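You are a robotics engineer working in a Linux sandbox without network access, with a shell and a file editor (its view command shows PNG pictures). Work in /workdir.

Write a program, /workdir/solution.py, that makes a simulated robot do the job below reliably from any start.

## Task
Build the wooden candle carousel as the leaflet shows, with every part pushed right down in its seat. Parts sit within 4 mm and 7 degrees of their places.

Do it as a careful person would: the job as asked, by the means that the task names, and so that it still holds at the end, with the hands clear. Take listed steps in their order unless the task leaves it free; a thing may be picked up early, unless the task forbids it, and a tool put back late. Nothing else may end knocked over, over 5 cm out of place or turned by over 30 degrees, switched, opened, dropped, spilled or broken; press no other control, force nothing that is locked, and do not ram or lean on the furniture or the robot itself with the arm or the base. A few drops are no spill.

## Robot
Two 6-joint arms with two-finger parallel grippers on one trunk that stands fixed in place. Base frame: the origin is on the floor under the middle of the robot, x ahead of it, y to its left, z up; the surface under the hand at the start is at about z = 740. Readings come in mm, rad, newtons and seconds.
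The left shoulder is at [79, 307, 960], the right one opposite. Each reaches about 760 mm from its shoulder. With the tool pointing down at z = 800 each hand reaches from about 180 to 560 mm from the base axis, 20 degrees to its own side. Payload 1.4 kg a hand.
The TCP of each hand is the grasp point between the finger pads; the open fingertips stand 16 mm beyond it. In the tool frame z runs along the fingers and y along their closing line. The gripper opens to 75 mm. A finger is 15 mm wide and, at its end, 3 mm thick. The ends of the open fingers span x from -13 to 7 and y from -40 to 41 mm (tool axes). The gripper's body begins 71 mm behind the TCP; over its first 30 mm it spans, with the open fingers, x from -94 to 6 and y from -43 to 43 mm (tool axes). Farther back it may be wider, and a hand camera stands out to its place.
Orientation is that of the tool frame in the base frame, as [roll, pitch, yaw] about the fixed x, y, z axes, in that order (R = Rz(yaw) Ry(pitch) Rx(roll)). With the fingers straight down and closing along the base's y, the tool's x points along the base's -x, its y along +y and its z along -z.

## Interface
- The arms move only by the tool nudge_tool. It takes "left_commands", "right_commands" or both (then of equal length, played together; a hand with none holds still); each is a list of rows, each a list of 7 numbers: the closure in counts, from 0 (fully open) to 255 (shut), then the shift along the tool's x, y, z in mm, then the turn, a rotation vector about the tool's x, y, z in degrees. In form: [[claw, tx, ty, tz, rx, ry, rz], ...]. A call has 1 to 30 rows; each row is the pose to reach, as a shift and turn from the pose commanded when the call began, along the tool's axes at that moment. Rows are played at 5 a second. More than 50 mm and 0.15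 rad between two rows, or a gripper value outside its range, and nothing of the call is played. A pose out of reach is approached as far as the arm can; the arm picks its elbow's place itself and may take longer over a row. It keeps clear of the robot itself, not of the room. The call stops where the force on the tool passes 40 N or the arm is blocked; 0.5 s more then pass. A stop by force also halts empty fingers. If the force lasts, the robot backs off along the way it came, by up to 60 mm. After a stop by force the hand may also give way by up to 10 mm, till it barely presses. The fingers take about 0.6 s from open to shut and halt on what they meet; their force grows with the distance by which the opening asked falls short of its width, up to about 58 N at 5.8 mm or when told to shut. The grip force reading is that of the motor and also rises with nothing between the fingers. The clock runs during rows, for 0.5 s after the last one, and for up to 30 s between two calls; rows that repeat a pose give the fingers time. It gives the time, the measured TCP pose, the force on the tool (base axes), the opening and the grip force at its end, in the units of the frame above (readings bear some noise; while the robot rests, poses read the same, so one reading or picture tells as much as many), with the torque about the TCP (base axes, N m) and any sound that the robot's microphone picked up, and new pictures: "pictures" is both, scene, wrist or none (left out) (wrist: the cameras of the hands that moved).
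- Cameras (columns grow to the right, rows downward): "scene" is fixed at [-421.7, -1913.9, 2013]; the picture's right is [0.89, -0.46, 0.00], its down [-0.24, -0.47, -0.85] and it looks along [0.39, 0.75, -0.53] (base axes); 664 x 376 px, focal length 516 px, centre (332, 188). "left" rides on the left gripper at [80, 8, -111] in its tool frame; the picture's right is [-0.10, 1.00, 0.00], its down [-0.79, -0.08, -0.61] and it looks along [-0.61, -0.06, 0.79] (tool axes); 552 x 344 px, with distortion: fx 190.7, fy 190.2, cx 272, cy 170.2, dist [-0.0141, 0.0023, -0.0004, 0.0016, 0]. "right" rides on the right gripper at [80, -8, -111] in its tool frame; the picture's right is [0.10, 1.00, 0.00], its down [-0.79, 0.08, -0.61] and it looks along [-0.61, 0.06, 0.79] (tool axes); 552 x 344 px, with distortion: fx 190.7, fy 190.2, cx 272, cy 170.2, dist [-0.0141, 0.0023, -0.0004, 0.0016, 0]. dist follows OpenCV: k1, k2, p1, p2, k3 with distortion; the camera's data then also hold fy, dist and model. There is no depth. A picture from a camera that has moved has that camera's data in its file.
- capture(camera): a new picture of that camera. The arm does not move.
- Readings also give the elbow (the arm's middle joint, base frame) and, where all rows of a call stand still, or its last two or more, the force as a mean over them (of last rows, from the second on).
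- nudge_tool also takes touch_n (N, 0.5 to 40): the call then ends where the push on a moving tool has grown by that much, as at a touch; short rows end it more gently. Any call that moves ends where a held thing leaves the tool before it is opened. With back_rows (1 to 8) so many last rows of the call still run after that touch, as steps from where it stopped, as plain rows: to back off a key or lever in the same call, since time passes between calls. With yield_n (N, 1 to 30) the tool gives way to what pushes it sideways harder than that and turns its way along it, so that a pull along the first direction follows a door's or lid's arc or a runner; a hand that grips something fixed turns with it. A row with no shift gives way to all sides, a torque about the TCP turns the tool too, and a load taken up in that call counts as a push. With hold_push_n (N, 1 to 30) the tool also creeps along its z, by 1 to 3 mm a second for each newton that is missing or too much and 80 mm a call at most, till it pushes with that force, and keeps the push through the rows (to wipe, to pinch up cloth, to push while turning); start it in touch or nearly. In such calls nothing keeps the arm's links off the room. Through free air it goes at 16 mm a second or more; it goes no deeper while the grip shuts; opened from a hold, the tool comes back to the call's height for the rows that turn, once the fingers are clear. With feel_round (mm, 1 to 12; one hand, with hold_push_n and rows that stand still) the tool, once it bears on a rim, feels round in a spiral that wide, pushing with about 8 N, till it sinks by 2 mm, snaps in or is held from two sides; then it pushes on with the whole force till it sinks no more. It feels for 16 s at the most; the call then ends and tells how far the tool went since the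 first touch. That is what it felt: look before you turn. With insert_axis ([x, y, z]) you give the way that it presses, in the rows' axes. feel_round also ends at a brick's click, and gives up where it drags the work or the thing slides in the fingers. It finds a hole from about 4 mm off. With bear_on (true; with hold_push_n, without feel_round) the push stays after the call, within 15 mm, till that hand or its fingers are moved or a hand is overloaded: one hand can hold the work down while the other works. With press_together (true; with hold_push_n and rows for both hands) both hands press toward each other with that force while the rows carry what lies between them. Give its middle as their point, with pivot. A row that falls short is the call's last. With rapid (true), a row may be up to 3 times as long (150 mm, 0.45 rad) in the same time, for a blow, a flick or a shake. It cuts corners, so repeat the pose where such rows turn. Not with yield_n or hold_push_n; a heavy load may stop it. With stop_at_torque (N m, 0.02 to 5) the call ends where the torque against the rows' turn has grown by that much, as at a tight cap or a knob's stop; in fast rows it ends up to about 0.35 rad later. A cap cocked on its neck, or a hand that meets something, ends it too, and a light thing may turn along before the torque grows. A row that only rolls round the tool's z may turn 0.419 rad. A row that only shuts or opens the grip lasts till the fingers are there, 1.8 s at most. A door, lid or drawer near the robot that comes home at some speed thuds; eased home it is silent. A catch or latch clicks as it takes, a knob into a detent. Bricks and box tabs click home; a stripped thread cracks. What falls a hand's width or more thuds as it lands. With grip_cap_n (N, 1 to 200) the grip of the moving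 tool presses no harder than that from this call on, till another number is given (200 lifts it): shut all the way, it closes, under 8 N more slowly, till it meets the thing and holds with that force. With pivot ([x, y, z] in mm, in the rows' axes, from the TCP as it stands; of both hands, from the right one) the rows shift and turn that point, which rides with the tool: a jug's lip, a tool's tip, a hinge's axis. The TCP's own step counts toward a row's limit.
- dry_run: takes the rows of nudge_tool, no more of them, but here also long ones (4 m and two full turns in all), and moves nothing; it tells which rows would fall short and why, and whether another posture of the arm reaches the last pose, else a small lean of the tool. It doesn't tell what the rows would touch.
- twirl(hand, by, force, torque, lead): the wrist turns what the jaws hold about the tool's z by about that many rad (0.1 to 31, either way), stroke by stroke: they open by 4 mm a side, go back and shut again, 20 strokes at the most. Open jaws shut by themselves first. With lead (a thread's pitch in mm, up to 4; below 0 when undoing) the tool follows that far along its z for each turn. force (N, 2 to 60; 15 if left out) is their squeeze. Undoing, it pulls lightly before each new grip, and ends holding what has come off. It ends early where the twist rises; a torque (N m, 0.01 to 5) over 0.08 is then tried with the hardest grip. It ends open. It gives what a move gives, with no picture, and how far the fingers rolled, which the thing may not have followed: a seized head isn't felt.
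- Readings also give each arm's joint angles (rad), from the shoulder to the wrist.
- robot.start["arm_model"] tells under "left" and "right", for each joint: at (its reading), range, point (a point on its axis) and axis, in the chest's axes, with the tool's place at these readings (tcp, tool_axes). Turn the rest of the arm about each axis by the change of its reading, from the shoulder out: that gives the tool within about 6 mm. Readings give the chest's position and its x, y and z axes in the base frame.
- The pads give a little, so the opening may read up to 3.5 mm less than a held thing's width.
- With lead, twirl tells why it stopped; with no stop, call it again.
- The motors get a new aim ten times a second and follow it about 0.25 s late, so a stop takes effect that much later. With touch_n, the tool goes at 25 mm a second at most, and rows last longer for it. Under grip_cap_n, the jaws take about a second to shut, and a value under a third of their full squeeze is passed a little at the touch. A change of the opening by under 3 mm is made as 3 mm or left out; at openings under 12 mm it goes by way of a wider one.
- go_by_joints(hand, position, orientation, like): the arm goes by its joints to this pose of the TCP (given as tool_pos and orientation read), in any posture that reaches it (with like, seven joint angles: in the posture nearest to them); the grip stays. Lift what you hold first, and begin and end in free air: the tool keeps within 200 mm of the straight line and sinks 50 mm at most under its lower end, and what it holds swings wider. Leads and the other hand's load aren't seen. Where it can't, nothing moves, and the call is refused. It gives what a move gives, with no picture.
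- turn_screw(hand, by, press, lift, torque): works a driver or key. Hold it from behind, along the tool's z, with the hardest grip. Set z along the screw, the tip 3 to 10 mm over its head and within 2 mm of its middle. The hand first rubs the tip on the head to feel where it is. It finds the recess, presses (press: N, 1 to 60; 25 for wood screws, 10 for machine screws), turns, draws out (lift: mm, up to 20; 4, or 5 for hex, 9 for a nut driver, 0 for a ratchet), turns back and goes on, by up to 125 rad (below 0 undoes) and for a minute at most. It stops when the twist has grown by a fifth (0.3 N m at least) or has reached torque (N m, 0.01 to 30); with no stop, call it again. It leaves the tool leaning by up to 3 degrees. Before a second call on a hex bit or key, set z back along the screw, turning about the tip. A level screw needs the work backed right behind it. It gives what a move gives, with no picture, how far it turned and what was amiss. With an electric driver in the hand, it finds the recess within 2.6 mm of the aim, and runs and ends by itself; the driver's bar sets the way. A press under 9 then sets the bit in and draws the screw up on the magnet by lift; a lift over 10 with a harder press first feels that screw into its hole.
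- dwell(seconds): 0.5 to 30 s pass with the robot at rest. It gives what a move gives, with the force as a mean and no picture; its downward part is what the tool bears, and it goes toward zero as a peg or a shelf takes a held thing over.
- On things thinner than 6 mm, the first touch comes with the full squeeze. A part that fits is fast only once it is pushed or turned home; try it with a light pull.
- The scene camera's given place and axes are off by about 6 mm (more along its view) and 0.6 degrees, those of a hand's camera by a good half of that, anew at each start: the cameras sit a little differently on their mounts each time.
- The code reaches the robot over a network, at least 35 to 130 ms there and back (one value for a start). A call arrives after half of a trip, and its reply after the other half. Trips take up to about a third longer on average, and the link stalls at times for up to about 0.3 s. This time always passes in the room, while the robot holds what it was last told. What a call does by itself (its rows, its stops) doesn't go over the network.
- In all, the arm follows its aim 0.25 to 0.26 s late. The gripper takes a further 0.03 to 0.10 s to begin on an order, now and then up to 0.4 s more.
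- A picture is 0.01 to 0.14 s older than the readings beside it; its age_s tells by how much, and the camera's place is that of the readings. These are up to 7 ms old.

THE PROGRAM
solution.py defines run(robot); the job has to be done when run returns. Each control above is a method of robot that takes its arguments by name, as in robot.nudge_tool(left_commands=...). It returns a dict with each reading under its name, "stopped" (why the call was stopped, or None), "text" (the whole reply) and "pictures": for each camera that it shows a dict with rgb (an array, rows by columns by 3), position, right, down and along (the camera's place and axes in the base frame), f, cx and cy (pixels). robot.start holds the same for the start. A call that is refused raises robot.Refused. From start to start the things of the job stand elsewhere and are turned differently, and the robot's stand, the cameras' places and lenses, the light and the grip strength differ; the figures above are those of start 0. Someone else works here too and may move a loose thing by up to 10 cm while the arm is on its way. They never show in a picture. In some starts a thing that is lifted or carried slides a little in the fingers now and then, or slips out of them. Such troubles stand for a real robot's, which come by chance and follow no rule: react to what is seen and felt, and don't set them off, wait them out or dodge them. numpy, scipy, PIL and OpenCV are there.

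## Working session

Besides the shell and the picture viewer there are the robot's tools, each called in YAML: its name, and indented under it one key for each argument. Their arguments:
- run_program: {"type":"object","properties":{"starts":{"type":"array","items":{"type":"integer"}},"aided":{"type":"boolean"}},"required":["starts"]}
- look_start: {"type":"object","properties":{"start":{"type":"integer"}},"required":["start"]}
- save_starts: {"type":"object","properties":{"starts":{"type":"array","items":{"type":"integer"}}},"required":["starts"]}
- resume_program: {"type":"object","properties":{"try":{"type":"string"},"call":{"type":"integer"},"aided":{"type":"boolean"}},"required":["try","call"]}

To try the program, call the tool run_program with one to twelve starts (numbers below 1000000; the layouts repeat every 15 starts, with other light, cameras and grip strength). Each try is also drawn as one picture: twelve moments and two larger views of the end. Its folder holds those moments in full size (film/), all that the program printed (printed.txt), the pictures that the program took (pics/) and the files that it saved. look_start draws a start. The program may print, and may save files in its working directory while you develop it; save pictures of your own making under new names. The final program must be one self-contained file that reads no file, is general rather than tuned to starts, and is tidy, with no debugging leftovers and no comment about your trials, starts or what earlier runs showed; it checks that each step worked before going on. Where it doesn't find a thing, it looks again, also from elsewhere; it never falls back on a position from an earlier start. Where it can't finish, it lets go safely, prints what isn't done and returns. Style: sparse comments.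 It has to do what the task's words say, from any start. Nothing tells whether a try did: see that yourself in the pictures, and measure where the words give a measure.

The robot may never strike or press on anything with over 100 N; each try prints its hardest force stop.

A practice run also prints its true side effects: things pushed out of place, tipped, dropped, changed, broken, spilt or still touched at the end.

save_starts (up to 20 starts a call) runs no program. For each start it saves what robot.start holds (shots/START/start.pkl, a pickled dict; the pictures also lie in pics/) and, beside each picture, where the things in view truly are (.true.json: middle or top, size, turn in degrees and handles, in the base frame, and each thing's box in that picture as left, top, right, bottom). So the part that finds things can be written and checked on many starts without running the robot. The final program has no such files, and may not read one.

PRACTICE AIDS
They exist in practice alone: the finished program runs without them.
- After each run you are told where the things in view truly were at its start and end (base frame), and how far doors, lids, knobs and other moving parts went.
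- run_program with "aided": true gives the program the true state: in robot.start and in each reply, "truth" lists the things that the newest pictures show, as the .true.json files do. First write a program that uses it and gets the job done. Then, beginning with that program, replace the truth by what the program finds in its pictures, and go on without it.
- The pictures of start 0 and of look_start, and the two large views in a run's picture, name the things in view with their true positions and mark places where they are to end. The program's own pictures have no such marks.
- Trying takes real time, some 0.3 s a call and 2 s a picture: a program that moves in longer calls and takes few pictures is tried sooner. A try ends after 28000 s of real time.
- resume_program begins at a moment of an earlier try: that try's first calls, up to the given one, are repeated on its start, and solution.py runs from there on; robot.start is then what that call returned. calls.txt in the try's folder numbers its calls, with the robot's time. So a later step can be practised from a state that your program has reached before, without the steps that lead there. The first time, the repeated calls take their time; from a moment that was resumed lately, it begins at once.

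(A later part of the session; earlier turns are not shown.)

```bash
cd /workdir; cat src/50_grasps.py src/55_plan.py src/60_survey.py
```

```text
# ---------------------------------------------------------------- grasps

BACK = pose([0, 0, -35])
RISE = 32
ALL_ROUND = np.arange(0, 360, 7.5)


def pinches(centres, closings, depths, cost=0.0, tilts=ALL_ROUND):
    """Tool poses with the pads at these depths on the centres, and their costs."""
    y = unit(closings)
    z = unit(np.cross(y, np.where(abs(y[:, 2:]) > 0.9, EX, UP)))
    frames = pose(R=np.stack([np.cross(y, z), y, z], -1))[:, None] @ turn(EY, (90 - np.array(tilts)) * DEG)
    G = np.array([pose(c) @ frames @ pose([(d - 8) / -6, 0, -d]) for d in depths for c in centres]).reshape(-1, 4, 4)
    return G, np.repeat(cost + 0.012 * np.maximum(np.array(depths) - 4, 0) ** 2, len(G) // len(depths))


def about(axis, first, rolls, leans=(0,)):
    """Both senses of the directions that first takes when it leans toward axis and rolls about it."""
    near = np.concatenate([rotation(np.outer(rolls, axis) * DEG) @ (first * np.cos(a * DEG) + axis * np.sin(a * DEG))
                           for a in leans])
    return np.r_[near, -near]


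def rod(heights, depths, cost=0.0, leans=(0,), tilts=ALL_ROUND):
    return pinches(np.outer(heights, UP), about(UP, EY, range(0, 180, 15), leans), depths, cost, tilts)


def bar(xs, z, closings, depths, cost=0.0):
    return pinches([(x, 0, z) for x in xs], closings, depths, cost)


def grasp_families(part):
    """The grasps that are fit for seating the part, and those that will only carry it."""
    square, askew = np.array([EY, -EY]), (-14, 14)
    if part is CROSSBAR:
        return ([bar((-58, -46, -34, -22, 22, 34, 46, 58), 8, square, (8, 10, 12))],
                [bar((-58, -30, 30, 58), 7, about(EX, EY, range(-20, 21, 10), (-12, 0, 12)), (7, 9, 11, 13), 1)])
    if part is VANE:
        return ([bar((13, 17), 7.5, square, (7, 10))],
                [bar((10, 20), 6.35, about(EX, EY, range(0, 180, 15), (-15, 0, 15)), (4, 9, 12), 1),
                 bar([60], 7.35, about(EX, BLADE[:3, 1], [0], (-10, 0, 10)), (12, 14), 3),
                 bar((60, 76), 7.35, about(EX, BLADE[:3, 2], [0]), (4, 10), 2)])
    if part is HUB:
        return [rod((22, 24), (10, 12))], [rod([33.4], (4, 10), 1, (-25, 0, 25)), rod([7.5], (9, 12), 1)]
    if part is TURNTABLE:
        return [rod((19, 21, 23), (8, 10, 12), tilts=(55.5, 57, 58.5, 60))], [rod((19, 22), (8, 11))]
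    if part is TREE:
        return [rod([29.5], (5, 9)), rod([44.5], (5, 9), 0.7)], [rod([28.5], (6, 11), 1.5, askew)]
    if part is BASE:
        return [rod([29], (9, 11))], []
    heights = {SPINDLE: (110, 130, 150), PILLAR: (62, 78, 94), CANDLE: (38, 46, 54)}[part]
    return [rod(heights, (1, 7, 13))], [rod([part.middle[2]], (7, 13), 1.5, askew)]


def opening_for(width):
    return np.minimum(width + 18, OPEN)


def cheapest(cost, count, scatter=1.0):
    k = np.nonzero(np.isfinite(cost))[0]
    return k[np.argsort(cost[k] + scatter * RANDOM.normal(size=len(k)))[:count]]


def penalty(x, least, ample):
    return np.where(x < least, np.inf, 2 * (np.maximum(ample - x, 0) / (ample - least)) ** 2)


def stretch(arm, T, least):
    """What it would cost the arm to reach T, were there nothing but the table."""
    cost = np.full(T.shape[:-2], np.inf)
    k = (norm(T[..., :2, 3] - arm.points[0, :2]) < 790) & (T[..., 2, 2] < 0.3)
    k[k] = (T[k][:, 2, :3] @ BODY_TIPS.T).min(-1) + T[k][:, 2, 3] > TABLE + 5
    k[k] = arm.ik(T[k])[1] > least - 0.15
    q, slack = arm.solve(T[k])
    cost[k] = penalty(slack, least, 0.3) + 0.5 * (q[:, 4] - np.pi / 2) ** 2 + 0.15 * q[:, 5] ** 2
    return cost


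def tightness(room, T, opening, grace):
    q, slack = room.arm.solve(T)
    cost = penalty(room.fingers(T, opening, False), 1 - grace, 6) + penalty(np.minimum(room.body(T), room.links(q)), 5 - grace, 20)
    return np.where(slack < 0.025 - 0.005 * grace, np.inf, cost)


def crowding(room, T, opening, lift, grace=0.0):
    """What it costs to be at T between the things in the room, to back off from there and to rise by lift."""
    cost = np.where(room.fingertips(T, opening) < 1 - grace, np.inf, 0)
    for poses in (T, T @ BACK, shifted(T, UP * lift)):
        k = np.isfinite(cost)
        cost[k] = np.maximum(cost[k], tightness(room, poses[k], opening[k], grace))
    return cost


def arrival(room, step, goals, grasps, width, grace=0.0):
    """What it costs to bring a part to the goals: to seat it if a step is given, else to set it down."""
    T = goals @ grasps
    cost = crowding(room, T, opening_for(width), step.lift if step else 30, grace)
    k = np.isfinite(cost)
    if step and step.part in PEGS and k.any():
        lean = np.c_[np.zeros((k.sum(), 3)), np.cross(UP, unit(T[k, :3, 1] * [1, 1, 0])) * PEGS[step.part][0]]
        leaning = [moved(shifted(goals[k], UP * step.depth), s * lean) @ inv(goals[k]) @ T[k] for s in (1, -1)]
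        cost[k] = np.maximum(cost[k], np.minimum(*(tightness(room, L, width[k], grace) for L in leaning)))
    return cost


@functools.cache
class Grasps:
    """All grasps of a part, as tool poses in its frame."""

    def __init__(self, part):
        exact, rough = grasp_families(part)
        self.part = part
        self.poses, self.cost = (np.concatenate(c) for c in zip(*exact, *rough))
        self.exact = np.arange(len(self.cost)) < sum(len(cost) for _, cost in exact)
        self.width = np.full(len(self.cost), np.nan)

    def squeeze(self, k):
        """Centres the jaws on the part, measures their width and rules out grasps that bear badly."""
        points = np.r_[self.part.surface, self.part.edges[:, :3]].astype(np.float32)
        k = k[np.isnan(self.width[k])]
        for some in np.array_split(np.sort(k), len(k) // 64 + 1) if len(k) else ():
            G = self.poses[some]
            x, y, z = np.moveaxis(apply(inv(G), near_box(points, G[:, :3, 3], 60)), -1, 0)
            outside = np.max([x - 6.5, z - 16, 0.8 * (np.minimum(-5 + 0.57 * (z - 16), -13 + 0.95 * (z - 2)) - x)], 0)
            firm, touched = (np.stack([np.where(on_pad, s * y, -99).max(1) for s in (1, -1)], -1)
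                             for on_pad in ((outside < -2) & (z > -18), outside < 1.2))
            G, width = G @ pose(np.outer(firm @ [0.5, -0.5], EY)), firm.sum(1)
            good = ((touched - firm).max(1) < 1.8) & (width > 2) & (width < OPEN - 10)
            good &= least_gap(BODY, G, coarse(self.part, 5)) > 6
            for depth in (0, -12, -24):
                good[good] = least_gap(FINGER, G[good] @ pose([0, 0, depth]), coarse(self.part, 2.5),
                                       opening_for(width[good])) > 2.5
            self.poses[some], self.width[some], self.cost[some] = G, width, np.where(good, self.cost[some], np.inf)

    def at(self, room, place, exact, lift):
        """The grasps with which the arm can take the part from this place, and their costs."""
        T = place @ self.poses
        cost = np.where((self.exact | (not exact)) & (room.fingertips(T, 20) > 0), self.cost, np.inf)
        cost[np.isfinite(cost)] += stretch(room.arm, T[np.isfinite(cost)], 0.03)
        k = cheapest(cost, 1500, 1.5)
        self.squeeze(k)
        k = k[np.isfinite(self.cost[k])][:700]
        cost = cost[k] + crowding(room.around(place[:3, 3], 380), place @ self.poses[k], opening_for(self.width[k]), lift)
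        return k[np.isfinite(cost)], cost[np.isfinite(cost)]

    def pairs(self, room, k, cost, goals, goal_cost, step):
        """The costs of bringing the part to each goal with each of these grasps."""
        rough = cost[:, None] + goal_cost + stretch(room.arm, goals @ self.poses[k, None], 0.1 if step else 0.04)
        total, tried = np.full(rough.shape, np.inf), cheapest(rough.ravel(), 4000, 1.2)
        for some in np.split(tried, range(800, len(tried), 800)):
            i, j = np.divmod(some[np.argsort(some % len(goals))], len(goals))
            total[i, j] = rough[i, j] + arrival(room, step, goals[j], self.poses[k[i]], self.width[k[i]])
            if np.isfinite(total).sum() > 60:
                break
        return total

# ---------------------------------------------------------------- plans

def put_downs(thing):
    """Ways to set a thing on the table: as it is let go, as it comes to lie, and a cost."""
    part = thing.part
    if part is VANE:
        ways = [(resting(part, ON_BLADE + t * (ON_SIDE - ON_BLADE), 8 * t), resting(part, ON_BLADE), 2 * t) for t in (0, 0.35, 0.6)]
    else:
        ups = [(UP, 0)] * (part not in (PILLAR, SPINDLE)) + [(LYING.get(part), 1)] * (part in LYING)
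        ways = [(resting(part, up), resting(part, up), cost) for up, cost in ups]
    return 3 * ways + [(resting(part, thing.place[2, :3], above), ways[0][1], 9 + above / 4) for above in (2, 10)]


class Plan:
    """One arm takes a thing with one grasp to one of some goals."""

    def __init__(self, arm=None, grasps=None, k=None, goal=None, index=None, cost=np.inf):
        self.arm, self.goal, self.index, self.cost = arm, goal, index, cost
        if arm:
            self.k, self.grasp, self.width = k, grasps.poses[k], grasps.width[k]


def carry_plan(rooms, thing, goals, goal_cost, step=None):
    """The best way to bring the thing to one of the goals in one go."""
    grasps, best = Grasps(thing.part), Plan()
    for room in rooms:
        if not (norm(goals[:, :2, 3] - room.arm.points[0, :2]) < 760).any():
            continue
        k, cost = grasps.at(room, thing.place, bool(step), RISE)
        cost = cost + (seating_cost(thing.part, grasps.poses[k]) if step else 0)
        some = cheapest(cost, max(40000 // len(goals), 60), 1.5)
        total = grasps.pairs(room, k[some], cost[some], goals, goal_cost, step)
        if total.size and total.min() < best.cost:
            i, j = np.unravel_index(total.argmin(), total.shape)
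            best = Plan(room.arm, grasps, k[some[i]], goals[j], j, total.min())
    return best


def seating_cost(part, G):
    """The hand's camera should see the end that goes in, and the grip should be near it."""
    tip = apply(inv(G), TIPS.get(part, np.zeros(3)))
    sight = np.arctan2(80 - tip[:, 0], 111 + tip[:, 2]) / DEG
    tilt = np.arctan2(-G[:, 2, 0], -G[:, 2, 2]) / DEG
    return 3 * ramp(-sight, -6, 2) + 0.012 * norm(tip) + ramp(abs(tilt - 42), 12, 45) * 2


def seating_grasps(room, part, goals, goal_cost):
    """Some of the best grasps with which the arm could seat the part, and their costs."""
    grasps = Grasps(part)
    cost = np.where(grasps.exact, grasps.cost + seating_cost(part, grasps.poses), np.inf)
    k = cheapest(cost, 700, 2)
    grasps.squeeze(k)
    k = k[np.isfinite(grasps.cost[k])][:max(40000 // len(goals), 60)]
    cost = grasps.pairs(room, k, cost[k], goals, goal_cost, STEP_OF[part]).min(1)
    best = cheapest(cost, 50)
    return k[best], cost[best]


def floor_plan(room):
    """Points over which nothing should be put."""
    return thinned(room.points[room.points[:, 2] < TABLE + 130] * [1, 1, 0], 5) + UP * (TABLE + 8)


def free_spots(room, thing, count):
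    """Random places on the table where the thing would lie clear of all others: as let go, as lying, cost."""
    part, ways = thing.part, put_downs(thing)
    way = RANDOM.integers(len(ways), size=count)
    spot = pose(np.c_[RANDOM.uniform(250, 620, count), np.sort(RANDOM.uniform(*room.span, count)), np.zeros(count)])
    spot = spot @ turn(UP, RANDOM.uniform(0, 2 * np.pi, count))
    let_go, lying, cost = (np.array(c)[way] for c in zip(*ways))
    roll = turn(UP, RANDOM.uniform(0, 2 * np.pi, count) * (not part.turns))
    let_go, lying = spot @ let_go @ roll, spot @ lying @ roll
    cost = cost + penalty(least_gap(part, lying, floor_plan(room)), 12, FAR)
    cost += penalty(room.clutter.query(apply(lying, part.middle))[0] - part.radius, 25, 60)
    k = np.isfinite(cost)
    return let_go[k], lying[k], cost[k]


def fetch_plan(rooms, seating_rooms, thing, goals, goal_cost):
    """The best way to set the thing down where a grasp that can seat it will be at hand."""
    part, grasps = thing.part, Grasps(thing.part)
    let_go, lying, cost = free_spots(rooms[0], thing, 3500)
    onward = np.full(len(cost), 25.0)
    for room, seating_room in zip(rooms, seating_rooms):
        k, seating = seating_grasps(seating_room, part, goals, goal_cost)
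        if len(k):
            T = lying[:, None] @ grasps.poses[k]
            total = seating + stretch(room.arm, T, 0.1)
            tried = np.argsort(total, 1)[:, :3]
            good = cheapest(np.take_along_axis(total, tried, 1)[:, -1], 400)
            for j in tried.T:
                good = np.sort(good)
                more = crowding(room, T[good, j[good]], opening_for(grasps.width[k[j[good]]]), RISE)
                onward[good] = np.minimum(onward[good], total[good, j[good]] + more)
            onward = np.minimum(onward, 12 + abs(norm(lying[:, :2, 3] - room.arm.points[0, :2]) - 340) / 25)
    cost = cost + onward + norm(lying[:, :3, 3] - thing.middle) / 400
    best = np.union1d(cheapest(cost, 250), cheapest(cost, 200, 10))
    plan = carry_plan(rooms, thing, let_go[best], cost[best])
    plan.lying = lying[best[plan.index]] if plan.arm else None
    return plan

# ---------------------------------------------------------------- survey

# From the shoulder, outward positive: azimuth, radius, height, tilt, lean, roll.
SURVEY = [(48, 480, 1015, 32, 0, 95), (22, 530, 1010, 41, 12, 105), (-6, 520, 1030, 39, -12, 100), (-34, 540, 1015, 42, 5, 90),
          (-55, 380, 1020, 18, 0, 20), (-30, 290, 1015, 4, -14, -45), (-8, 400, 1070, 28, 10, 0), (12, 240, 1010, -2, 0, 25),
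          (45, 320, 1030, 12, 16, -20), (30, 500, 1020, 36, -8, -90), (0, 540, 1010, 41, 10, -105), (-28, 500, 1040, 38, -10, -100),
          (-48, 520, 1015, 38, 0, -80)]


def survey_poses(arm):
    poses = []
    for azimuth, radius, height, tilt, lean, roll in SURVEY:
        azimuth, lean, roll = np.array([azimuth, lean, roll]) * arm.sign * DEG
        spot = [*arm.points[0, :2] + radius * np.array([np.cos(azimuth), np.sin(azimuth)]), height]
        poses.append(pose(spot) @ aimed(azimuth, tilt * DEG) @ turn(EX, lean) @ turn(UP, roll))
    return np.array(poses)


def survey(arms):
    """Pictures of the table from well above all things, one arm at a time."""
    views = [arm.view() for arm in arms]
    for arm in arms:
        arm.move(arm.path([arm.q, parked(arm)], 40))
    for arm in arms:
        for q in arm.solve(survey_poses(arm))[0]:
            arm.move(arm.path([arm.q, q], 40))
            views.append(arm.view())
        arm.move(arm.path([arm.q, parked(arm)], 40))
    return views
```

```bash
cd /workdir; cat src/64_move.py src/66_look.py
```

```text
# ---------------------------------------------------------------- moving about

VANTAGES = (55, 45), (20, 65), (80, 15), (0, 45), (45, 0), (15, 15), (0, 0)


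class Trouble(Exception):
    """Something isn't as planned, and the step has to be planned anew."""


class Mover:
    """Moves one arm at a time between the things."""

    def __init__(self, arms, world):
        self.arms, self.world = arms, world

    def held(self, arm):
        return next((t for t in self.world.things if t.holder is arm), None)

    def has_lost(self, arm):
        thing = self.held(arm)
        return thing is not None and arm.opening < max(0.5 * thing.width - 1, 1)

    def rooms(self, but=()):
        return [Room(self.world, arm, but) for arm in self.arms]

    def room(self, arm):
        return Room(self.world, arm, spacing=5, postures=[arm.other.q])

    def go(self, arm, q):
        room, held = self.room(arm), self.held(arm)
        if room.gaps(q[None], arm.opening, held)[0] < -2:
            raise Trouble("something is in the way")
        way = room.way(arm.q, q, arm.opening, held, 24) or room.way(arm.q, q, arm.opening, held, 10)
        if way is None:
            raise Trouble("no free way")
        arm.move(arm.path(way, 32))

    def park(self, arm):
        if not is_parked(arm):
            self.go(arm, parked(arm))

    def travel(self, arm, T):
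        q, slack = arm.solve(T, 2)
        if slack < 0.01:
            raise Trouble("out of reach")
        try:
            self.park(arm.other)
        except Trouble:
            self.park(arm)
            self.park(arm.other)
        self.go(arm, q)

    def vantage(self, arm, T, opening):
        """A free pose behind and above T."""
        poses = np.array([[shifted(T @ pose([0, 0, -back * t]), UP * up * t) for t in (1, 0.6, 0.3)] for back, up in VANTAGES])
        Q, slack = arm.solve(poses)
        room, held = Room(self.world, arm, spacing=5), self.held(arm)
        gaps = np.minimum(room.gaps(Q[:, 0], arm.opening, held), 8 + room.gaps(Q.reshape(-1, 6), opening, held).reshape(-1, 3).min(1))
        return poses[np.argmax(np.minimum(gaps, 15) - 99 * (slack[:, 0] < 0.05)), 0]

    def viewpoint(self, arm, point, bearing, floor):
        """A free pose, no lower than floor, from which the hand's camera sees the point past the fingers."""
        n = 8000
        heading = np.arctan2(*(point - arm.points[0])[1::-1]) + bearing + RANDOM.normal(0, 0.3, n)
        slope, distance = RANDOM.uniform(0.5, 1.4, n), RANDOM.uniform(170, 480, n)
        T = (aimed(heading + RANDOM.normal(0, 0.35, n), RANDOM.uniform(-0.4, 1.1, n))
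             @ turn(EX, RANDOM.normal(0, 0.3, n)) @ turn(UP, RANDOM.normal(0, 0.4, n)))
        ray = np.c_[np.cos(heading) * np.cos(slope), np.sin(heading) * np.cos(slope), -np.sin(slope)]
        T[:, :3, 3] = point - ray * distance[:, None] - T[:, :3, :3] @ arm.mount()[:3, 3]
        x, y, z = apply(inv(T @ arm.mount()), point).T
        Q, slack = arm.solve(T)
        good = (abs(x) < 0.7 * z) & (abs(y + 0.38 * z) < 0.14 * z) & (slack > 0.12) & (T[:, 2, 3] > floor) & (T[:, 2, 3] < 1150)
        k = cheapest(np.where(good, distance / 100 + 2 * abs(slope - 1), np.inf), 40, 0.1)
        k = k[Room(self.world, arm, spacing=5).gaps(Q[k], arm.opening, self.held(arm)) > 20] if len(k) else k
        return T[k[0]] if len(k) else None

    def post_lookout(self, worker, poses, sights, screens):
        """Brings the other hand's camera to where it sees these points from the side, while the worker is in these poses."""
        arm, point, n = worker.other, sights.mean(0), 12000
        heading = np.arctan2(*(point - arm.points[0])[1::-1]) + RANDOM.uniform(-1.3, 1.3, n)
        slope, distance = RANDOM.uniform(0.2, 1, n), RANDOM.uniform(170, 480, n)
        rays = aimed(heading, np.pi / 2 - slope)
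        in_picture = turn(EY, RANDOM.normal(0, 0.3, n)) @ turn(EX, RANDOM.uniform(-0.62, -0.2, n))
        T = pose(point - rays[:, :3, 2] * distance[:, None]) @ rays @ turn(UP, RANDOM.normal(np.pi / 2, 0.7, n)) @ in_picture
        x, y, z = np.moveaxis(apply(inv(T), sights), -1, 0)
        across = unit((point - (poses[0] @ worker.mount())[:3, 3]) * [1, 1, 0])
        cost = distance / 70 + 2 * abs(slope - 0.6) + 5 * (np.c_[np.cos(heading), np.sin(heading)] @ across[:2]) ** 2
        cost += 4 * ((abs(x) > 1.1 * z) | (y < -0.8 * z) | (y > -0.1 * z)).mean(1)
        eyes, T = T[:, :3, 3], T @ inv(arm.mount())
        Q, slack = arm.ik(T)
        cost += penalty(slack, 0.1, 0.2) + np.where((T[:, 2, 3] < 1170) & (T[:, 0, 3] > 190), 0, np.inf)
        room, free = Room(self.world, arm, spacing=5, postures=[worker.q, *worker.solve(poses)[0]]), []
        for k in np.array_split(cheapest(cost, 4000, 0.8), 10):
            if len(free) < 30 and len(k):
                k = k[room.links(Q[k]) > 15]
                Q[k], slack = arm.solve(T[k])
                cost[k] += penalty(room.gaps(Q[k], arm.opening), 15, 28) + penalty(slack, 0.05, 0.1)
                free += list(k[np.isfinite(cost[k])])
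        screens = screens + hand_bodies(poses[0], worker.opening)
        free = sorted(sorted(free, key=cost.take)[:50], key=lambda k: cost[k] + 8 * hides(screens, eyes[k], sights, 2).mean())
        #D note("  lookout", np.isfinite(cost).sum(), len(free), *[f"c{cost[k]:.1f} hid {hides(screens, eyes[k], sights, 2).mean():.1f} d{distance[k]:.0f} el{slope[k] / DEG:.0f} az{wrap(heading[k] - np.arctan2(*across[1::-1])) / DEG:.0f}" for k in free[:1]])
        for k in free[:4]:
            with contextlib.suppress(Trouble):
                return self.go(arm, Q[k])

    def get_clear(self, arm):
        """Draws what the hand holds out of any seat, then moves the hand a little, the way that leaves it most room."""
        room, held = self.room(arm), self.held(arm)
        if held:
            Q, slack = arm.solve(shifted(arm.place, np.outer(np.arange(0, 180, 6), UP)), 2)
            free = (room.load(held.part, arm.hand(Q) @ held.local) > 0.5).argmax()
            if free and slack[:free + 1].min() > 0:
                arm.move(list(Q[1:free + 1]))
        if room.gaps(arm.q[None], arm.opening, held)[0] < (5 if held else 12):
            back = -arm.place[:3, 2]
            ways = [arm.solve(shifted(arm.place, np.outer([4, 10, 20, 35], d))) for d in (UP, unit(UP + back), back)]
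            merit = [room.gaps(Q, arm.opening, held).clip(max=12).sum() - 999 * (slack.min() < 0.01) for Q, slack in ways]
            if max(merit) > -500:
                arm.move(list(ways[np.argmax(merit)][0]))


# ---------------------------------------------------------------- keeping things in sight

IN_HAND = np.array([2.5, 0.5, 2.5, 0.05, 0.15, 0.05])
SWAY = {HUB: (3, 3, 1, 0.025, 0.025, 0.08), TURNTABLE: (0.8, 0.8, 0.7, 0.02, 0.02, 0.08), CROSSBAR: (3, 3, 0.5, 0.01, 0.01, 0.02),
        SPINDLE: (0, 0, 0, 0.012, 0.012, 0), PILLAR: (0, 0, 0, 0.015, 0.015, 0), VANE: (0.5, 0.5, 0.5, 0.02, 0.02, 0.04)}
CLEARLY_SEEN = {VANE: 0.48, CROSSBAR: 0.48, HUB: 0.45}


def sway(thing):
    """How far a thing may shift and turn unnoticed in its holder, and about which of its points."""
    part = thing.part
    if isinstance(thing.holder, Arm):
        return IN_HAND, inv(thing.local)[:3, 3]
    if thing.holder is None:
        return (np.array([4, 4, 2.5, 0.15, 0.15, 0.07]) if part is VANE else leeway(part) * [1, 1, 1, 1, 1, part.turns or thing.lies]), part.middle
    return np.array(SWAY.get(part, (0.5, 0.5, 0.5, 0.02, 0.02, 0))), None


class Watcher(Mover):
    """Keeps the world in step with the pictures."""

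    def rate(self, views, things):
        """The share of the things' edges that the views bear out, how many they show, and the fit."""
        _, seen, fit = self.world.fit(things, views)
        return agreement(seen.reshape(1, -1, 2))[0] * EASE.get(things[0].part, 1), seen[..., 0].sum(), fit

    def track(self, views, thing, spread, about, starts):
        """Searches about these places in its holder for one that suits the thing and its riders better."""
        world, arm = self.world, views[-1].chain
        group = [thing] + [t for t in world.things if t.holder is thing and thing.part not in WHEELS][:6]
        best = self.rate(views, group)[0] + 0.03, thing.local, world.P.copy()
        world.loosen(thing, spread, about)
        for start in starts:
            thing.local = start
            J = np.kron(np.eye(2), arm.place[:3, :3]) @ world.relative(thing, arm)[1]
            doubt = J @ world.P @ J.T + np.diag(PICTURE_AGE[:6] ** 2)
            T = search([t.body for t in group], views, world.bodies(group), doubt)
            leap = offset(T, thing.place)
            thing.local = start @ inv(thing.place) @ T
            merit = self.rate(views, group)[0] - min(0.002 * leap @ np.linalg.solve(doubt, leap), 0.1)
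            best = max(best, (merit, thing.local, world.P), key=lambda b: b[0])
        _, thing.local, world.P = best

    def follow_turn(self, views, wheel):
        """Finds how far the turntable or the hub has turned, by its holes and its riders. Tells whether it has."""
        group = [t for t in self.world.things if t.rides_on(wheel)]
        others, best = self.world.bodies(group), (0, 0)
        for middle in 0.26 * np.array([0, 1, -1, 2, -2, 3, -3, 4, -4]):
            T, angles = wheel.place @ turn(UP, middle), middle + np.linspace(-0.12, 0.12, 13)
            placed = [(t.part, T @ inv(wheel.place) @ t.place) for t in group]
            outlines = [Outline(view, *body, others + placed[:k] + placed[k + 1:], 1.5 if group[k] is wheel else 4, group[k] is wheel)
                        for view in views for k, body in enumerate(placed)]
            count = sum(len(o.P) for o in outlines)
            merit = likeness([o for o in outlines if len(o.P)], T, wheel.place @ turn(UP, angles), 0.7) * count / (count + 10)
            merit -= 0.1 * abs(angles) + 0.06 * ramp(abs(angles), 0.02, 0.1)
            best = max(best, (merit.max() * (not middle or merit.max() > 0.3), angles[merit.argmax()]))
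            if best[0] > 0.55:
                break
        #D if abs(best[1]) > 0.05: note("    turned", wheel.part.name, best[1] / DEG, best[0])
        if abs(best[1]) > 0.03:
            wheel.local = wheel.local @ turn(UP, best[1])
            self.world.loosen(wheel, [0.3, 0.3, 0.3, 0.005, 0.005, 0.05])
            return True

    def see(self, views, things):
        """Takes in the views. Gives, for each thing in sight, the share of its edges that they bear out."""
        scores = {}
        for thing in sorted(things, key=lambda t: (len(t.holders), -t.part.radius)):
            spread, about = sway(thing)
            restless = thing.seat is not None and thing.part in (*WHEELS, SPINDLE, CROSSBAR, PILLAR)
            self.world.loosen(thing, spread * (0.3 if restless else 0.1), about)
            score, shown, fit = self.rate(views, [thing])
            if shown < 25 or any(scores.get(h, 1) < h.least for h in thing.holders):
                continue
            held = isinstance(thing.holder, Arm)
            for wider, limit in ((1, 1 if held else 0.5 + 0.15 * restless), (3, 0.4 * (held or restless) + 0.3 * (thing.holder is None))):
                if score < limit:
                    self.track(views, thing, spread * wider, about, [thing.local])
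                    score, shown, fit = self.rate(views, [thing])
            if score > 0.25:
                self.world.update(*fit)
                if restless and thing.part in WHEELS and self.follow_turn(views, thing):
                    score, shown, fit = self.rate(views, [thing])
                    self.world.update(*fit)
            if score > 0.25 or shown > 40:
                scores[thing] = score
        #D self.seen(views, scores)
        return scores

    def check(self, arm, point, focus=None):
        """Looks at all things about the point, and finds again what isn't there."""
        if self.has_lost(arm):
            raise Trouble("the thing has left the hand")
        things = [t for t in self.world.things if norm((t.middle - point)[:2]) < t.part.radius + 90 or t is focus or t.holder is arm]
        views, posture = [arm.view()], [a.q for a in self.arms]
        scores = self.see(views, things)
        strict = CLEARLY_SEEN.get(focus and focus.part, 0.3) * bool(focus and focus.holder is None) / 0.22
        lost = [t for t in scores if scores[t] < t.least * max(strict * (t is focus), 1)]
        gone = False
        for thing in lost:
            if not isinstance(thing.holder, Arm) and thing in self.world.things:
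                gone |= self.look_for(thing, list(views), [t for t in lost if t.holder is None])
                thing.least *= 0.6
        if gone or any(norm(a.q - q) > 0.01 for a, q in zip(self.arms, posture)):
            raise Trouble("a thing had to be looked for")
        return scores

    def view_of(self, point, k, floor):
        """A picture of the point from one of several sides."""
        arms = sorted(self.arms, key=lambda arm: norm(arm.points[0] - point))
        for arm in arms[::-1] if k % 3 == 0 else arms:
            T = self.viewpoint(arm, point, 0.6 * (-1) ** k, floor)
            if T is not None:
                with contextlib.suppress(Trouble):
                    self.travel(arm, T)
                    return arm.view()
        return self.arms[k % 2].view()

    def study(self, thing):
        """Looks at a loose thing from two sides."""
        thing.studied = True
        views = [self.view_of(thing.middle, k, TABLE + 110) for k in (1, 2)]
        self.track(views, thing, 1.5 * sway(thing)[0], sway(thing)[1], [thing.local] * 2)
        if self.see(views, [thing]).get(thing, 1) < 0.4:
            self.look_for(thing, views)

    def look_for(self, thing, views, unsure=(), reach=130, fallen=False):
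        """Finds a thing that isn't where it was thought to be, or else forgets it. Tells whether it had moved."""
        world, part, centre = self.world, thing.part, thing.middle
        group = [t for t in world.things if t.rides_on(thing)]
        floor = max(apply(t.place, t.part.corners)[:, 2].max() for t in group) + 50
        shown = []
        #D note("look for", part.name, centre)
        for k, enough in enumerate((0.58, 0.52, 0.45, 0.38)):
            if k:
                views.append(self.view_of(centre, k, max(floor, TABLE + 110)))
                scores = {} if fallen else self.see(views[-1:], thing.holders + [thing])
                for holder in thing.holders:
                    if scores.get(holder, 1) < holder.least:
                        return self.look_for(holder, views, unsure)
                shown += [scores[t] for t in scores if t is thing]
                if scores.get(thing, 0) > enough - 0.15 * bool(thing.holder):
                    return False
            if views and (thing.holder is None or k > 1):
                known = world.bodies(group + list(unsure))
                relief = Relief(views, centre[:2] - reach - part.radius, centre[:2] + reach + part.radius)
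                for body in known:
                    relief.erase(*body)
                for T, score in find(relief, part, 1, known, centre, reach):
                    #D note("  found", k, round(score, 2), apply(T, part.middle))
                    if score > enough:
                        if len(group) > 1 and T[:3, 0] @ thing.place[:3, 0] < 0:
                            T = T @ turn(UP, np.pi)
                        self.lay(thing, T)
                        self.see(views[-1:], group)
                        return True
        if thing.seat is not None and max(shown, default=1) > 0.17:
            return False
        #D note("  forgotten")
        world.things = [t for t in world.things if t not in group]
        return True

    def lay(self, thing, T):
        """Takes in that the thing lies here."""
        world, k = self.world, seat_at(thing.part, T, self.world.bodies())
        thing.seat, thing.holder, thing.local = None, None, T
        world.put(thing, T, sway(thing)[0] * [1, 1, 0.6, 0.5, 0.5, 1])
        if k is not None:
            holder, step = world.things[k], STEP_OF[thing.part]
            world.put(thing, inv(holder.place) @ T, SEATED * [1, 1, 1, 1, 1, bool(thing.part.turns)], holder)
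            if holder.part is step.holder:
                thing.seat = int(np.argmin([norm((seat - thing.local)[:3, 3]) for seat in step.seats]))
        if len(world.clutter):
            near = cKDTree(apply(T, coarse(thing.part, 4))[:, :2]).query(world.clutter[:, :2], distance_upper_bound=15)[0] < 15
            world.clutter = world.clutter[~near | (world.clutter[:, 2] > TABLE + 45)]

    def take_stock(self, views):
        """Adds the parts of the kit that aren't yet known, and all else on the table as clutter."""
        world = self.world
        for part, T, _ in find_kit(views, world.bodies(), {p: count - len(world.all(p)) for p, count in KIT.items()}):
            self.lay(world.add(part, T), T)
        world.clutter = find_clutter(views, world.bodies())
        across = [t.middle[1] for t in world.things] + list(world.span)
        world.span = max(min(across), -620), min(max(across), 620)

    def search_table(self):
        """Looks over the whole table once more, from other places."""
        views = []
        for arm in self.arms:
            poses = moved(survey_poses(arm), RANDOM.normal(size=(len(SURVEY), 6)) * [20, 20, 5, 0.05, 0.05, 0.15])
            Q, slack = arm.solve(poses)
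            for T in poses[(slack > 0.05) & (Room(self.world, arm, spacing=5).gaps(Q, arm.opening, self.held(arm)) > 15)]:
                with contextlib.suppress(Trouble):
                    self.travel(arm, T)
                    views.append(arm.view())
        for thing in self.world.things[::-1]:
            if thing.holder is None and examine(*thing.body, views, self.world.bodies([thing]), leeway(thing.part))[1] < 0.25:
                self.world.things = [t for t in self.world.things if not t.rides_on(thing)]
        self.take_stock(views)
```

```bash
cd /workdir; cat src/70_handle.py
```

```text
# ---------------------------------------------------------------- handling

GRIP = {TREE: 30, VANE: 50}
SHUT_TIPS = np.array([(x, y, 16) for x in (-4, 5.5) for y in (-2, 2)])


def squared(thing, opening):
    """The thing's place in the hand once the pads have turned it to lie flat between them."""
    R, part, centre = thing.local[:3, :3], thing.part, inv(thing.local)[:3, 3]
    if part is VANE and centre[0] > 35 or part is HUB:
        return thing.local
    if part.turns in (1, 2) and part is not BASE:
        face = R[:, 2] if (10.4 < opening < 13.5 if part is VANE else opening < 18) else R[:, 1]
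        before, after = face, EY * np.sign(face[1])
    else:
        before, after = R[:, 2], unit(R[:, 2] * [1, 0, 1])
    return turn(unit(np.cross(before, after)), np.arccos(np.clip(before @ after, -1, 1))) @ thing.local


class Handler(Watcher):
    """Takes things, sets them down and turns them."""

    def approach(self, arm, T, point, focus=None, opening=None):
        """Goes near T, and looks whether all is still as it was."""
        opening = arm.opening if opening is None else opening
        self.travel(arm, self.vantage(arm, T, opening))
        if abs(opening - arm.opening) > 1:
            arm.grip(opening)
        self.check(arm, point, focus)

    def grasp(self, plan, thing, force, rise=0):
        """Closes the fingers on the thing."""
        arm, planned, opening = plan.arm, thing.place, opening_for(plan.width)
        #D note("grasp", thing.part.name, show(plan, thing))
        for near in (False, True):
            if near:
                self.travel(arm, thing.place @ plan.grasp @ BACK)
                self.check(arm, thing.middle, thing)
            else:
                self.approach(arm, planned @ plan.grasp @ BACK, thing.middle, thing, opening)
            T = thing.place @ plan.grasp
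            if (norm(offset(thing.place, planned) * [1, 1, 1, 50, 50, 50]) > 15
                    or crowding(Room(self.world, arm, [thing]), T[None], np.array([opening - 1]), rise, 2)[0] == np.inf):
                raise Trouble("the grasp doesn't suit")
        for depth, step in ((-7, 12), (0, 3)):
            arm.move(arm.line(T @ pose([0, 0, depth]), step))
            arm.home_in(ORIGIN, apply(T, [0, 0, depth]), 0, 0.7)
        #D note("  at grasp", offset(inv(thing.place) @ arm.place, plan.grasp) * [1, 1, 1, 57, 57, 57])
        arm.grip(0, force, 6)
        #D note("  width", arm.opening, "of", round(plan.width, 1))
        if arm.opening < 0.5 * plan.width - 1.5 or arm.opening > plan.width + 7:
            self.let_go(arm, opening)
            self.world.loosen(thing, *sway(thing))
            raise Trouble("the fingers missed")

    def let_go(self, arm, opening):
        arm.relax()
        arm.grip(opening, None, 2)
        arm.move(arm.line(arm.place @ BACK, 10))

    def take(self, plan, thing, rise=RISE):
        """Takes the thing, lifts it and sees how it lies in the hand."""
        arm, world = plan.arm, self.world
        self.grasp(plan, thing, GRIP.get(thing.part, 43), rise)
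        world.hand_over(thing, arm)
        thing.seat, thing.width = None, arm.opening
        as_it_lay = shifted(thing.local, -EY * apply(thing.local, plan.grasp[:3, 3])[1])
        thing.local = as_it_lay
        thing.local = squared(thing, arm.opening)
        askew = norm(offset(thing.local, as_it_lay)[3:])
        world.loosen(thing, [1, 0.3, 1, 0.04, 0.04, 0.04] + askew * np.array([3, 0, 3, 0.1, 0.3, 0.1]), plan.grasp[:3, 3])
        if rise:
            arm.move(arm.line(shifted(arm.place, UP * rise), 10))
        views = [arm.view()]
        if askew > 0.1:
            self.track(views, thing, *sway(thing), [thing.local, as_it_lay])
        score = self.see(views, [thing]).get(thing, 1)
        #D note("  in hand", offset(inv(thing.local), plan.grasp) * [1, 1, 1, 57, 57, 57], arm.opening)
        if score < 0.25 or arm.opening < thing.width - 5:
            raise Trouble("the thing isn't in the hand as it should be")

    def goal_costs(self, arm, thing, goals, step=None, least=0.035):
        """What it costs to bring the thing, as it lies in the hand, to each of the goals."""
        cost = stretch(arm, goals @ inv(thing.local), least)
        k = np.nonzero(np.isfinite(cost))[0]
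        cost[k] += arrival(Room(self.world, arm), step, goals[k], inv(thing.local), np.full(len(k), thing.width), 3)
        return cost

    def set_down(self, arm, thing, wish=None):
        """Sets the thing on a free spot of the table, if it can on the one that the plan wishes."""
        let_go, lying, cost = free_spots(Room(self.world, arm), thing, 2500)
        cost += norm((let_go - (wish.goal if wish else thing.place))[:, :2, 3]) / 80
        if wish:
            let_go, lying, cost = np.r_[[wish.goal], let_go], np.r_[[wish.lying], lying], np.r_[-4, cost]
        cost += self.goal_costs(arm, thing, let_go)
        if not np.isfinite(cost).any():
            raise Trouble("no place to set it down")
        let_go, lying = let_go[cost.argmin()], lying[cost.argmin()]
        #D note("set down", thing.part.name, let_go[:3, 3], round(cost.min(), 1))
        self.approach(arm, shifted(let_go, UP * 25) @ inv(thing.local), let_go[:3, 3])
        self.travel(arm, shifted(let_go, UP * 25) @ inv(thing.local))
        T = let_go @ inv(thing.local)
        T = shifted(T, UP * max(0, 1 - Room.fingertips(T[None], opening_for(thing.width))[0]))
        arm.move(arm.line(shifted(T, UP * 5), 8))
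        arm.lower(ORIGIN, T[2, 3] - 0.5, 3)
        self.lay(thing, shifted(lying, (thing.place - let_go)[:3, 3] * [1, 1, 0]))
        self.let_go(arm, opening_for(thing.width))
        self.check(arm, thing.middle, thing)

    def spin(self, wheel, handle, angle):
        """Turns the turntable or the hub, by as much of the angle as one swing allows."""
        grasps, riders = Grasps(handle.part), [t for t in self.world.things if t.rides_on(wheel)]
        for swing in np.clip(angle, -1.3, 1.3) * np.array([1, 0.6, 0.3]):
            best, stages = Plan(), handle.place @ turn(UP, swing * np.array([0.33, 0.67, 1]))
            for room, bare in zip(self.rooms([handle]), self.rooms([handle] + riders)):
                k, cost = grasps.at(room, handle.place, False, 0)
                cost += np.where((abs(grasps.poses[k, 2, 1]) < 0.01) & (grasps.width[k] < 20), 0, np.inf)
                cost += stretch(room.arm, stages[:, None] @ grasps.poses[k], 0.05).max(0)
                some = cheapest(cost, 100)
                k, cost = k[some], cost[some]
                cost += np.max([crowding(bare, T @ grasps.poses[k], opening_for(grasps.width[k]), 0) for T in stages], 0)
                if len(k) and cost.min() < best.cost:
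                    best = Plan(room.arm, grasps, k[cost.argmin()], stages[-1], 0, cost.min())
            if best.arm:
                break
        else:
            raise Trouble("no way to turn it")
        arm, before = best.arm, wheel.local
        self.grasp(best, handle, 15)
        turns = turn(UP, np.linspace(0, swing, int(abs(swing) / 0.08) + 2)[1:])
        axis = pose(apply(handle.place, [0, 0, best.grasp[2, 3]]))
        arm.move(list(arm.solve(axis @ turns @ inv(axis) @ arm.place, 2)[0]))
        wheel.local = before @ turns[-1]
        self.let_go(arm, opening_for(best.width))
        self.world.loosen(wheel, [0, 0, 0, 0, 0, 0.1])
        self.see([arm.view()], self.world.all(BASE) + self.world.all(SPINDLE) + riders)
        #D note("  spun", round(swing / DEG), offset(wheel.local, before) * [1, 1, 1, 57, 57, 57])

    def strain(self, P):
        """How hard it is for each arm to work at these places."""
        return np.array([(np.maximum(norm(P[..., :2] - arm.points[0, :2]) - 430, 0) / 85) ** 2 for arm in self.arms])

    def draw_near(self, base):
        """Slides the bare base by its bearing to where both arms can work on it well."""
        rooms, start, n = self.rooms([base]), base.place[:3, 3], 4000
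        ends = np.c_[RANDOM.uniform(325, 520, n), RANDOM.uniform(-250, 250, n), np.full(n, start[2])]
        bends = start + (ends - start) * RANDOM.uniform(0, 1, (n, 1)) + RANDOM.normal(0, 40, (n, 3)) * [1, 1, 0]
        tracks = np.concatenate([np.linspace(0 * ends + start, bends, 12), np.linspace(bends, ends, 12)])
        gaps = cKDTree(floor_plan(rooms[0])).query(tracks)[0] - BASE.radius
        cost = self.strain(ends).sum(0) + penalty(gaps[-1], 12, 50) + norm(np.diff(tracks, axis=0)).sum(0) / 300
        cost += penalty(gaps.min(0) - min(gaps[0, 0], 12), -2, 0) + np.where(tracks[..., 0].min(0) < 300, np.inf, 0)
        k = cheapest(np.where(cost < self.strain(start).sum() - 0.3, cost, np.inf), 20, 0)
        plan = carry_plan(rooms, base, shifted(base.place, ends[k] - start), cost[k] * 3) if len(k) else Plan()
        #D note("base", show(plan, base), cost[k[:1]], self.strain(start))
        if not plan.arm:
            return
        arm, k = plan.arm, k[plan.index]
        self.grasp(plan, base, 45)
        self.world.hand_over(base, arm)
        base.width, grip = arm.opening, shifted(arm.place, -start)
        try:
            for corner in (start + UP * 8, bends[k] + UP * 8, ends[k] + UP * 8, ends[k]):
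                arm.move(arm.line(shifted(grip, corner), 10))
        finally:
            self.lay(base, pose([*base.place[:2, 3], start[2]]) @ turn(UP, np.arctan2(*base.place[1::-1, 0])))
            self.let_go(arm, opening_for(plan.width))
        self.check(arm, base.middle, base)

    def drag_plan(self, thing):
        """The best way to draw a low thing to a handier place with a fingertip: cost, arm, tool pose, tip and shift."""
        part, place, n = thing.part, thing.place, 3000
        P = apply(place, coarse(part, 2.5))
        gaps = part.distance(apply(inv(place), P[:, None] + [(3.5, 0, -1.2), (-3.5, 0, -1.2), (0, 3.5, -1.2), (0, -3.5, -1.2), (0, 0, 4)]))
        P = P[(gaps[:, :4].max(1) < 0) & (gaps[:, 4] > 3.3) & (P[:, 2] < TABLE + 22)]
        best = np.inf, None
        if not len(P):
            return best
        P, rooms = P[RANDOM.integers(len(P), size=n)], self.rooms([thing])
        shifts = turn(UP, np.sort(RANDOM.uniform(0, 2 * np.pi, n)))[:, :3, 0] * RANDOM.uniform(30, 140, (n, 1))
        gaps = np.array([least_gap(part, shifted(place, shifts * t), floor_plan(rooms[0])) for t in np.linspace(0, 1, 7)])
        hardship = [self.strain(thing.middle + shifts * t).min(0) + (FAR - gaps[-t]) / 10 for t in (0, 1)]
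        cost = hardship[1] + abs(np.cross(P - thing.middle, unit(shifts))[:, 2]) / 15 + norm(shifts) / 100
        cost[(hardship[1] > hardship[0] - 0.5) | (gaps[1:].min(0) < np.minimum(gaps[0] - 1, 5))] = np.inf
        cost[(thing.middle + shifts)[:, 0] < 260] = np.inf
        for room, full in zip(rooms, self.rooms()):
            k = np.repeat(cheapest(cost, 300), 20)
            heading = np.arctan2(*(thing.middle - room.arm.points[0])[1::-1]) + RANDOM.normal(0, 0.4, len(k))
            T = aimed(heading, RANDOM.uniform(0.2, 1.05, len(k))) @ turn(UP, RANDOM.uniform(-2, 2, len(k)))
            tips = SHUT_TIPS[(T[:, 2, :3] @ SHUT_TIPS.T).argmin(1)]
            T = shifted(T @ pose(-tips), P[k])
            total = cost[k] + stretch(room.arm, T, 0.08) + stretch(room.arm, shifted(T, shifts[k]), 0.08)
            some = cheapest(total, 300)
            k, T, tips, total, shut = k[some], T[some], tips[some], total[some], np.zeros(len(some))
            total += tightness(full, shifted(T, UP * 8), shut, 0)
            total += np.max([crowding(room, shifted(T, shifts[k] * t), shut, 25) for t in (0, 0.33, 0.67, 1)], 0)
            if len(k) and total.min() < best[0]:
                j = total.argmin()
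                best = total[j], room.arm, T[j], tips[j], shifts[k[j]]
        return best

    def drag(self, thing, arm, T, tip, shift):
        planned, above = thing.place, pose(UP * 25)
        #D note("drag", thing.part.name, arm.side, thing.middle, shift, "tilt", np.arccos(-T[2, 2]) / DEG)
        self.approach(arm, above @ T, thing.middle, thing, 0)
        self.travel(arm, above @ T)
        self.check(arm, thing.middle, thing)
        if norm(thing.middle - apply(planned, thing.part.middle)) > 12:
            raise Trouble("the thing has moved")
        T = shifted(T, apply(thing.place @ inv(planned) @ T, tip) - apply(T, tip))
        arm.move(arm.line(shifted(T, UP * 5), 8))
        arm.home_in(tip, apply(T, tip), 4, 0.8)
        poses = shifted(T, np.r_[[UP * 2, ORIGIN], np.linspace(ORIGIN, shift, int(norm(shift) / 8) + 2), [shift]])
        forces = [ORIGIN, ORIGIN, -4 * UP] + [1.6 * unit(shift) - 4 * UP] * (len(poses) - 3)
        arm.follow(arm.solve(poses, 2)[0], (apply(poses, tip), forces))
        self.lay(thing, shifted(thing.place, (apply(arm.place, tip) - apply(T, tip)) * [1, 1, 0]))
        arm.relax()
        arm.move(arm.line(above @ arm.place, 10))
        self.check(arm, thing.middle, thing)
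```

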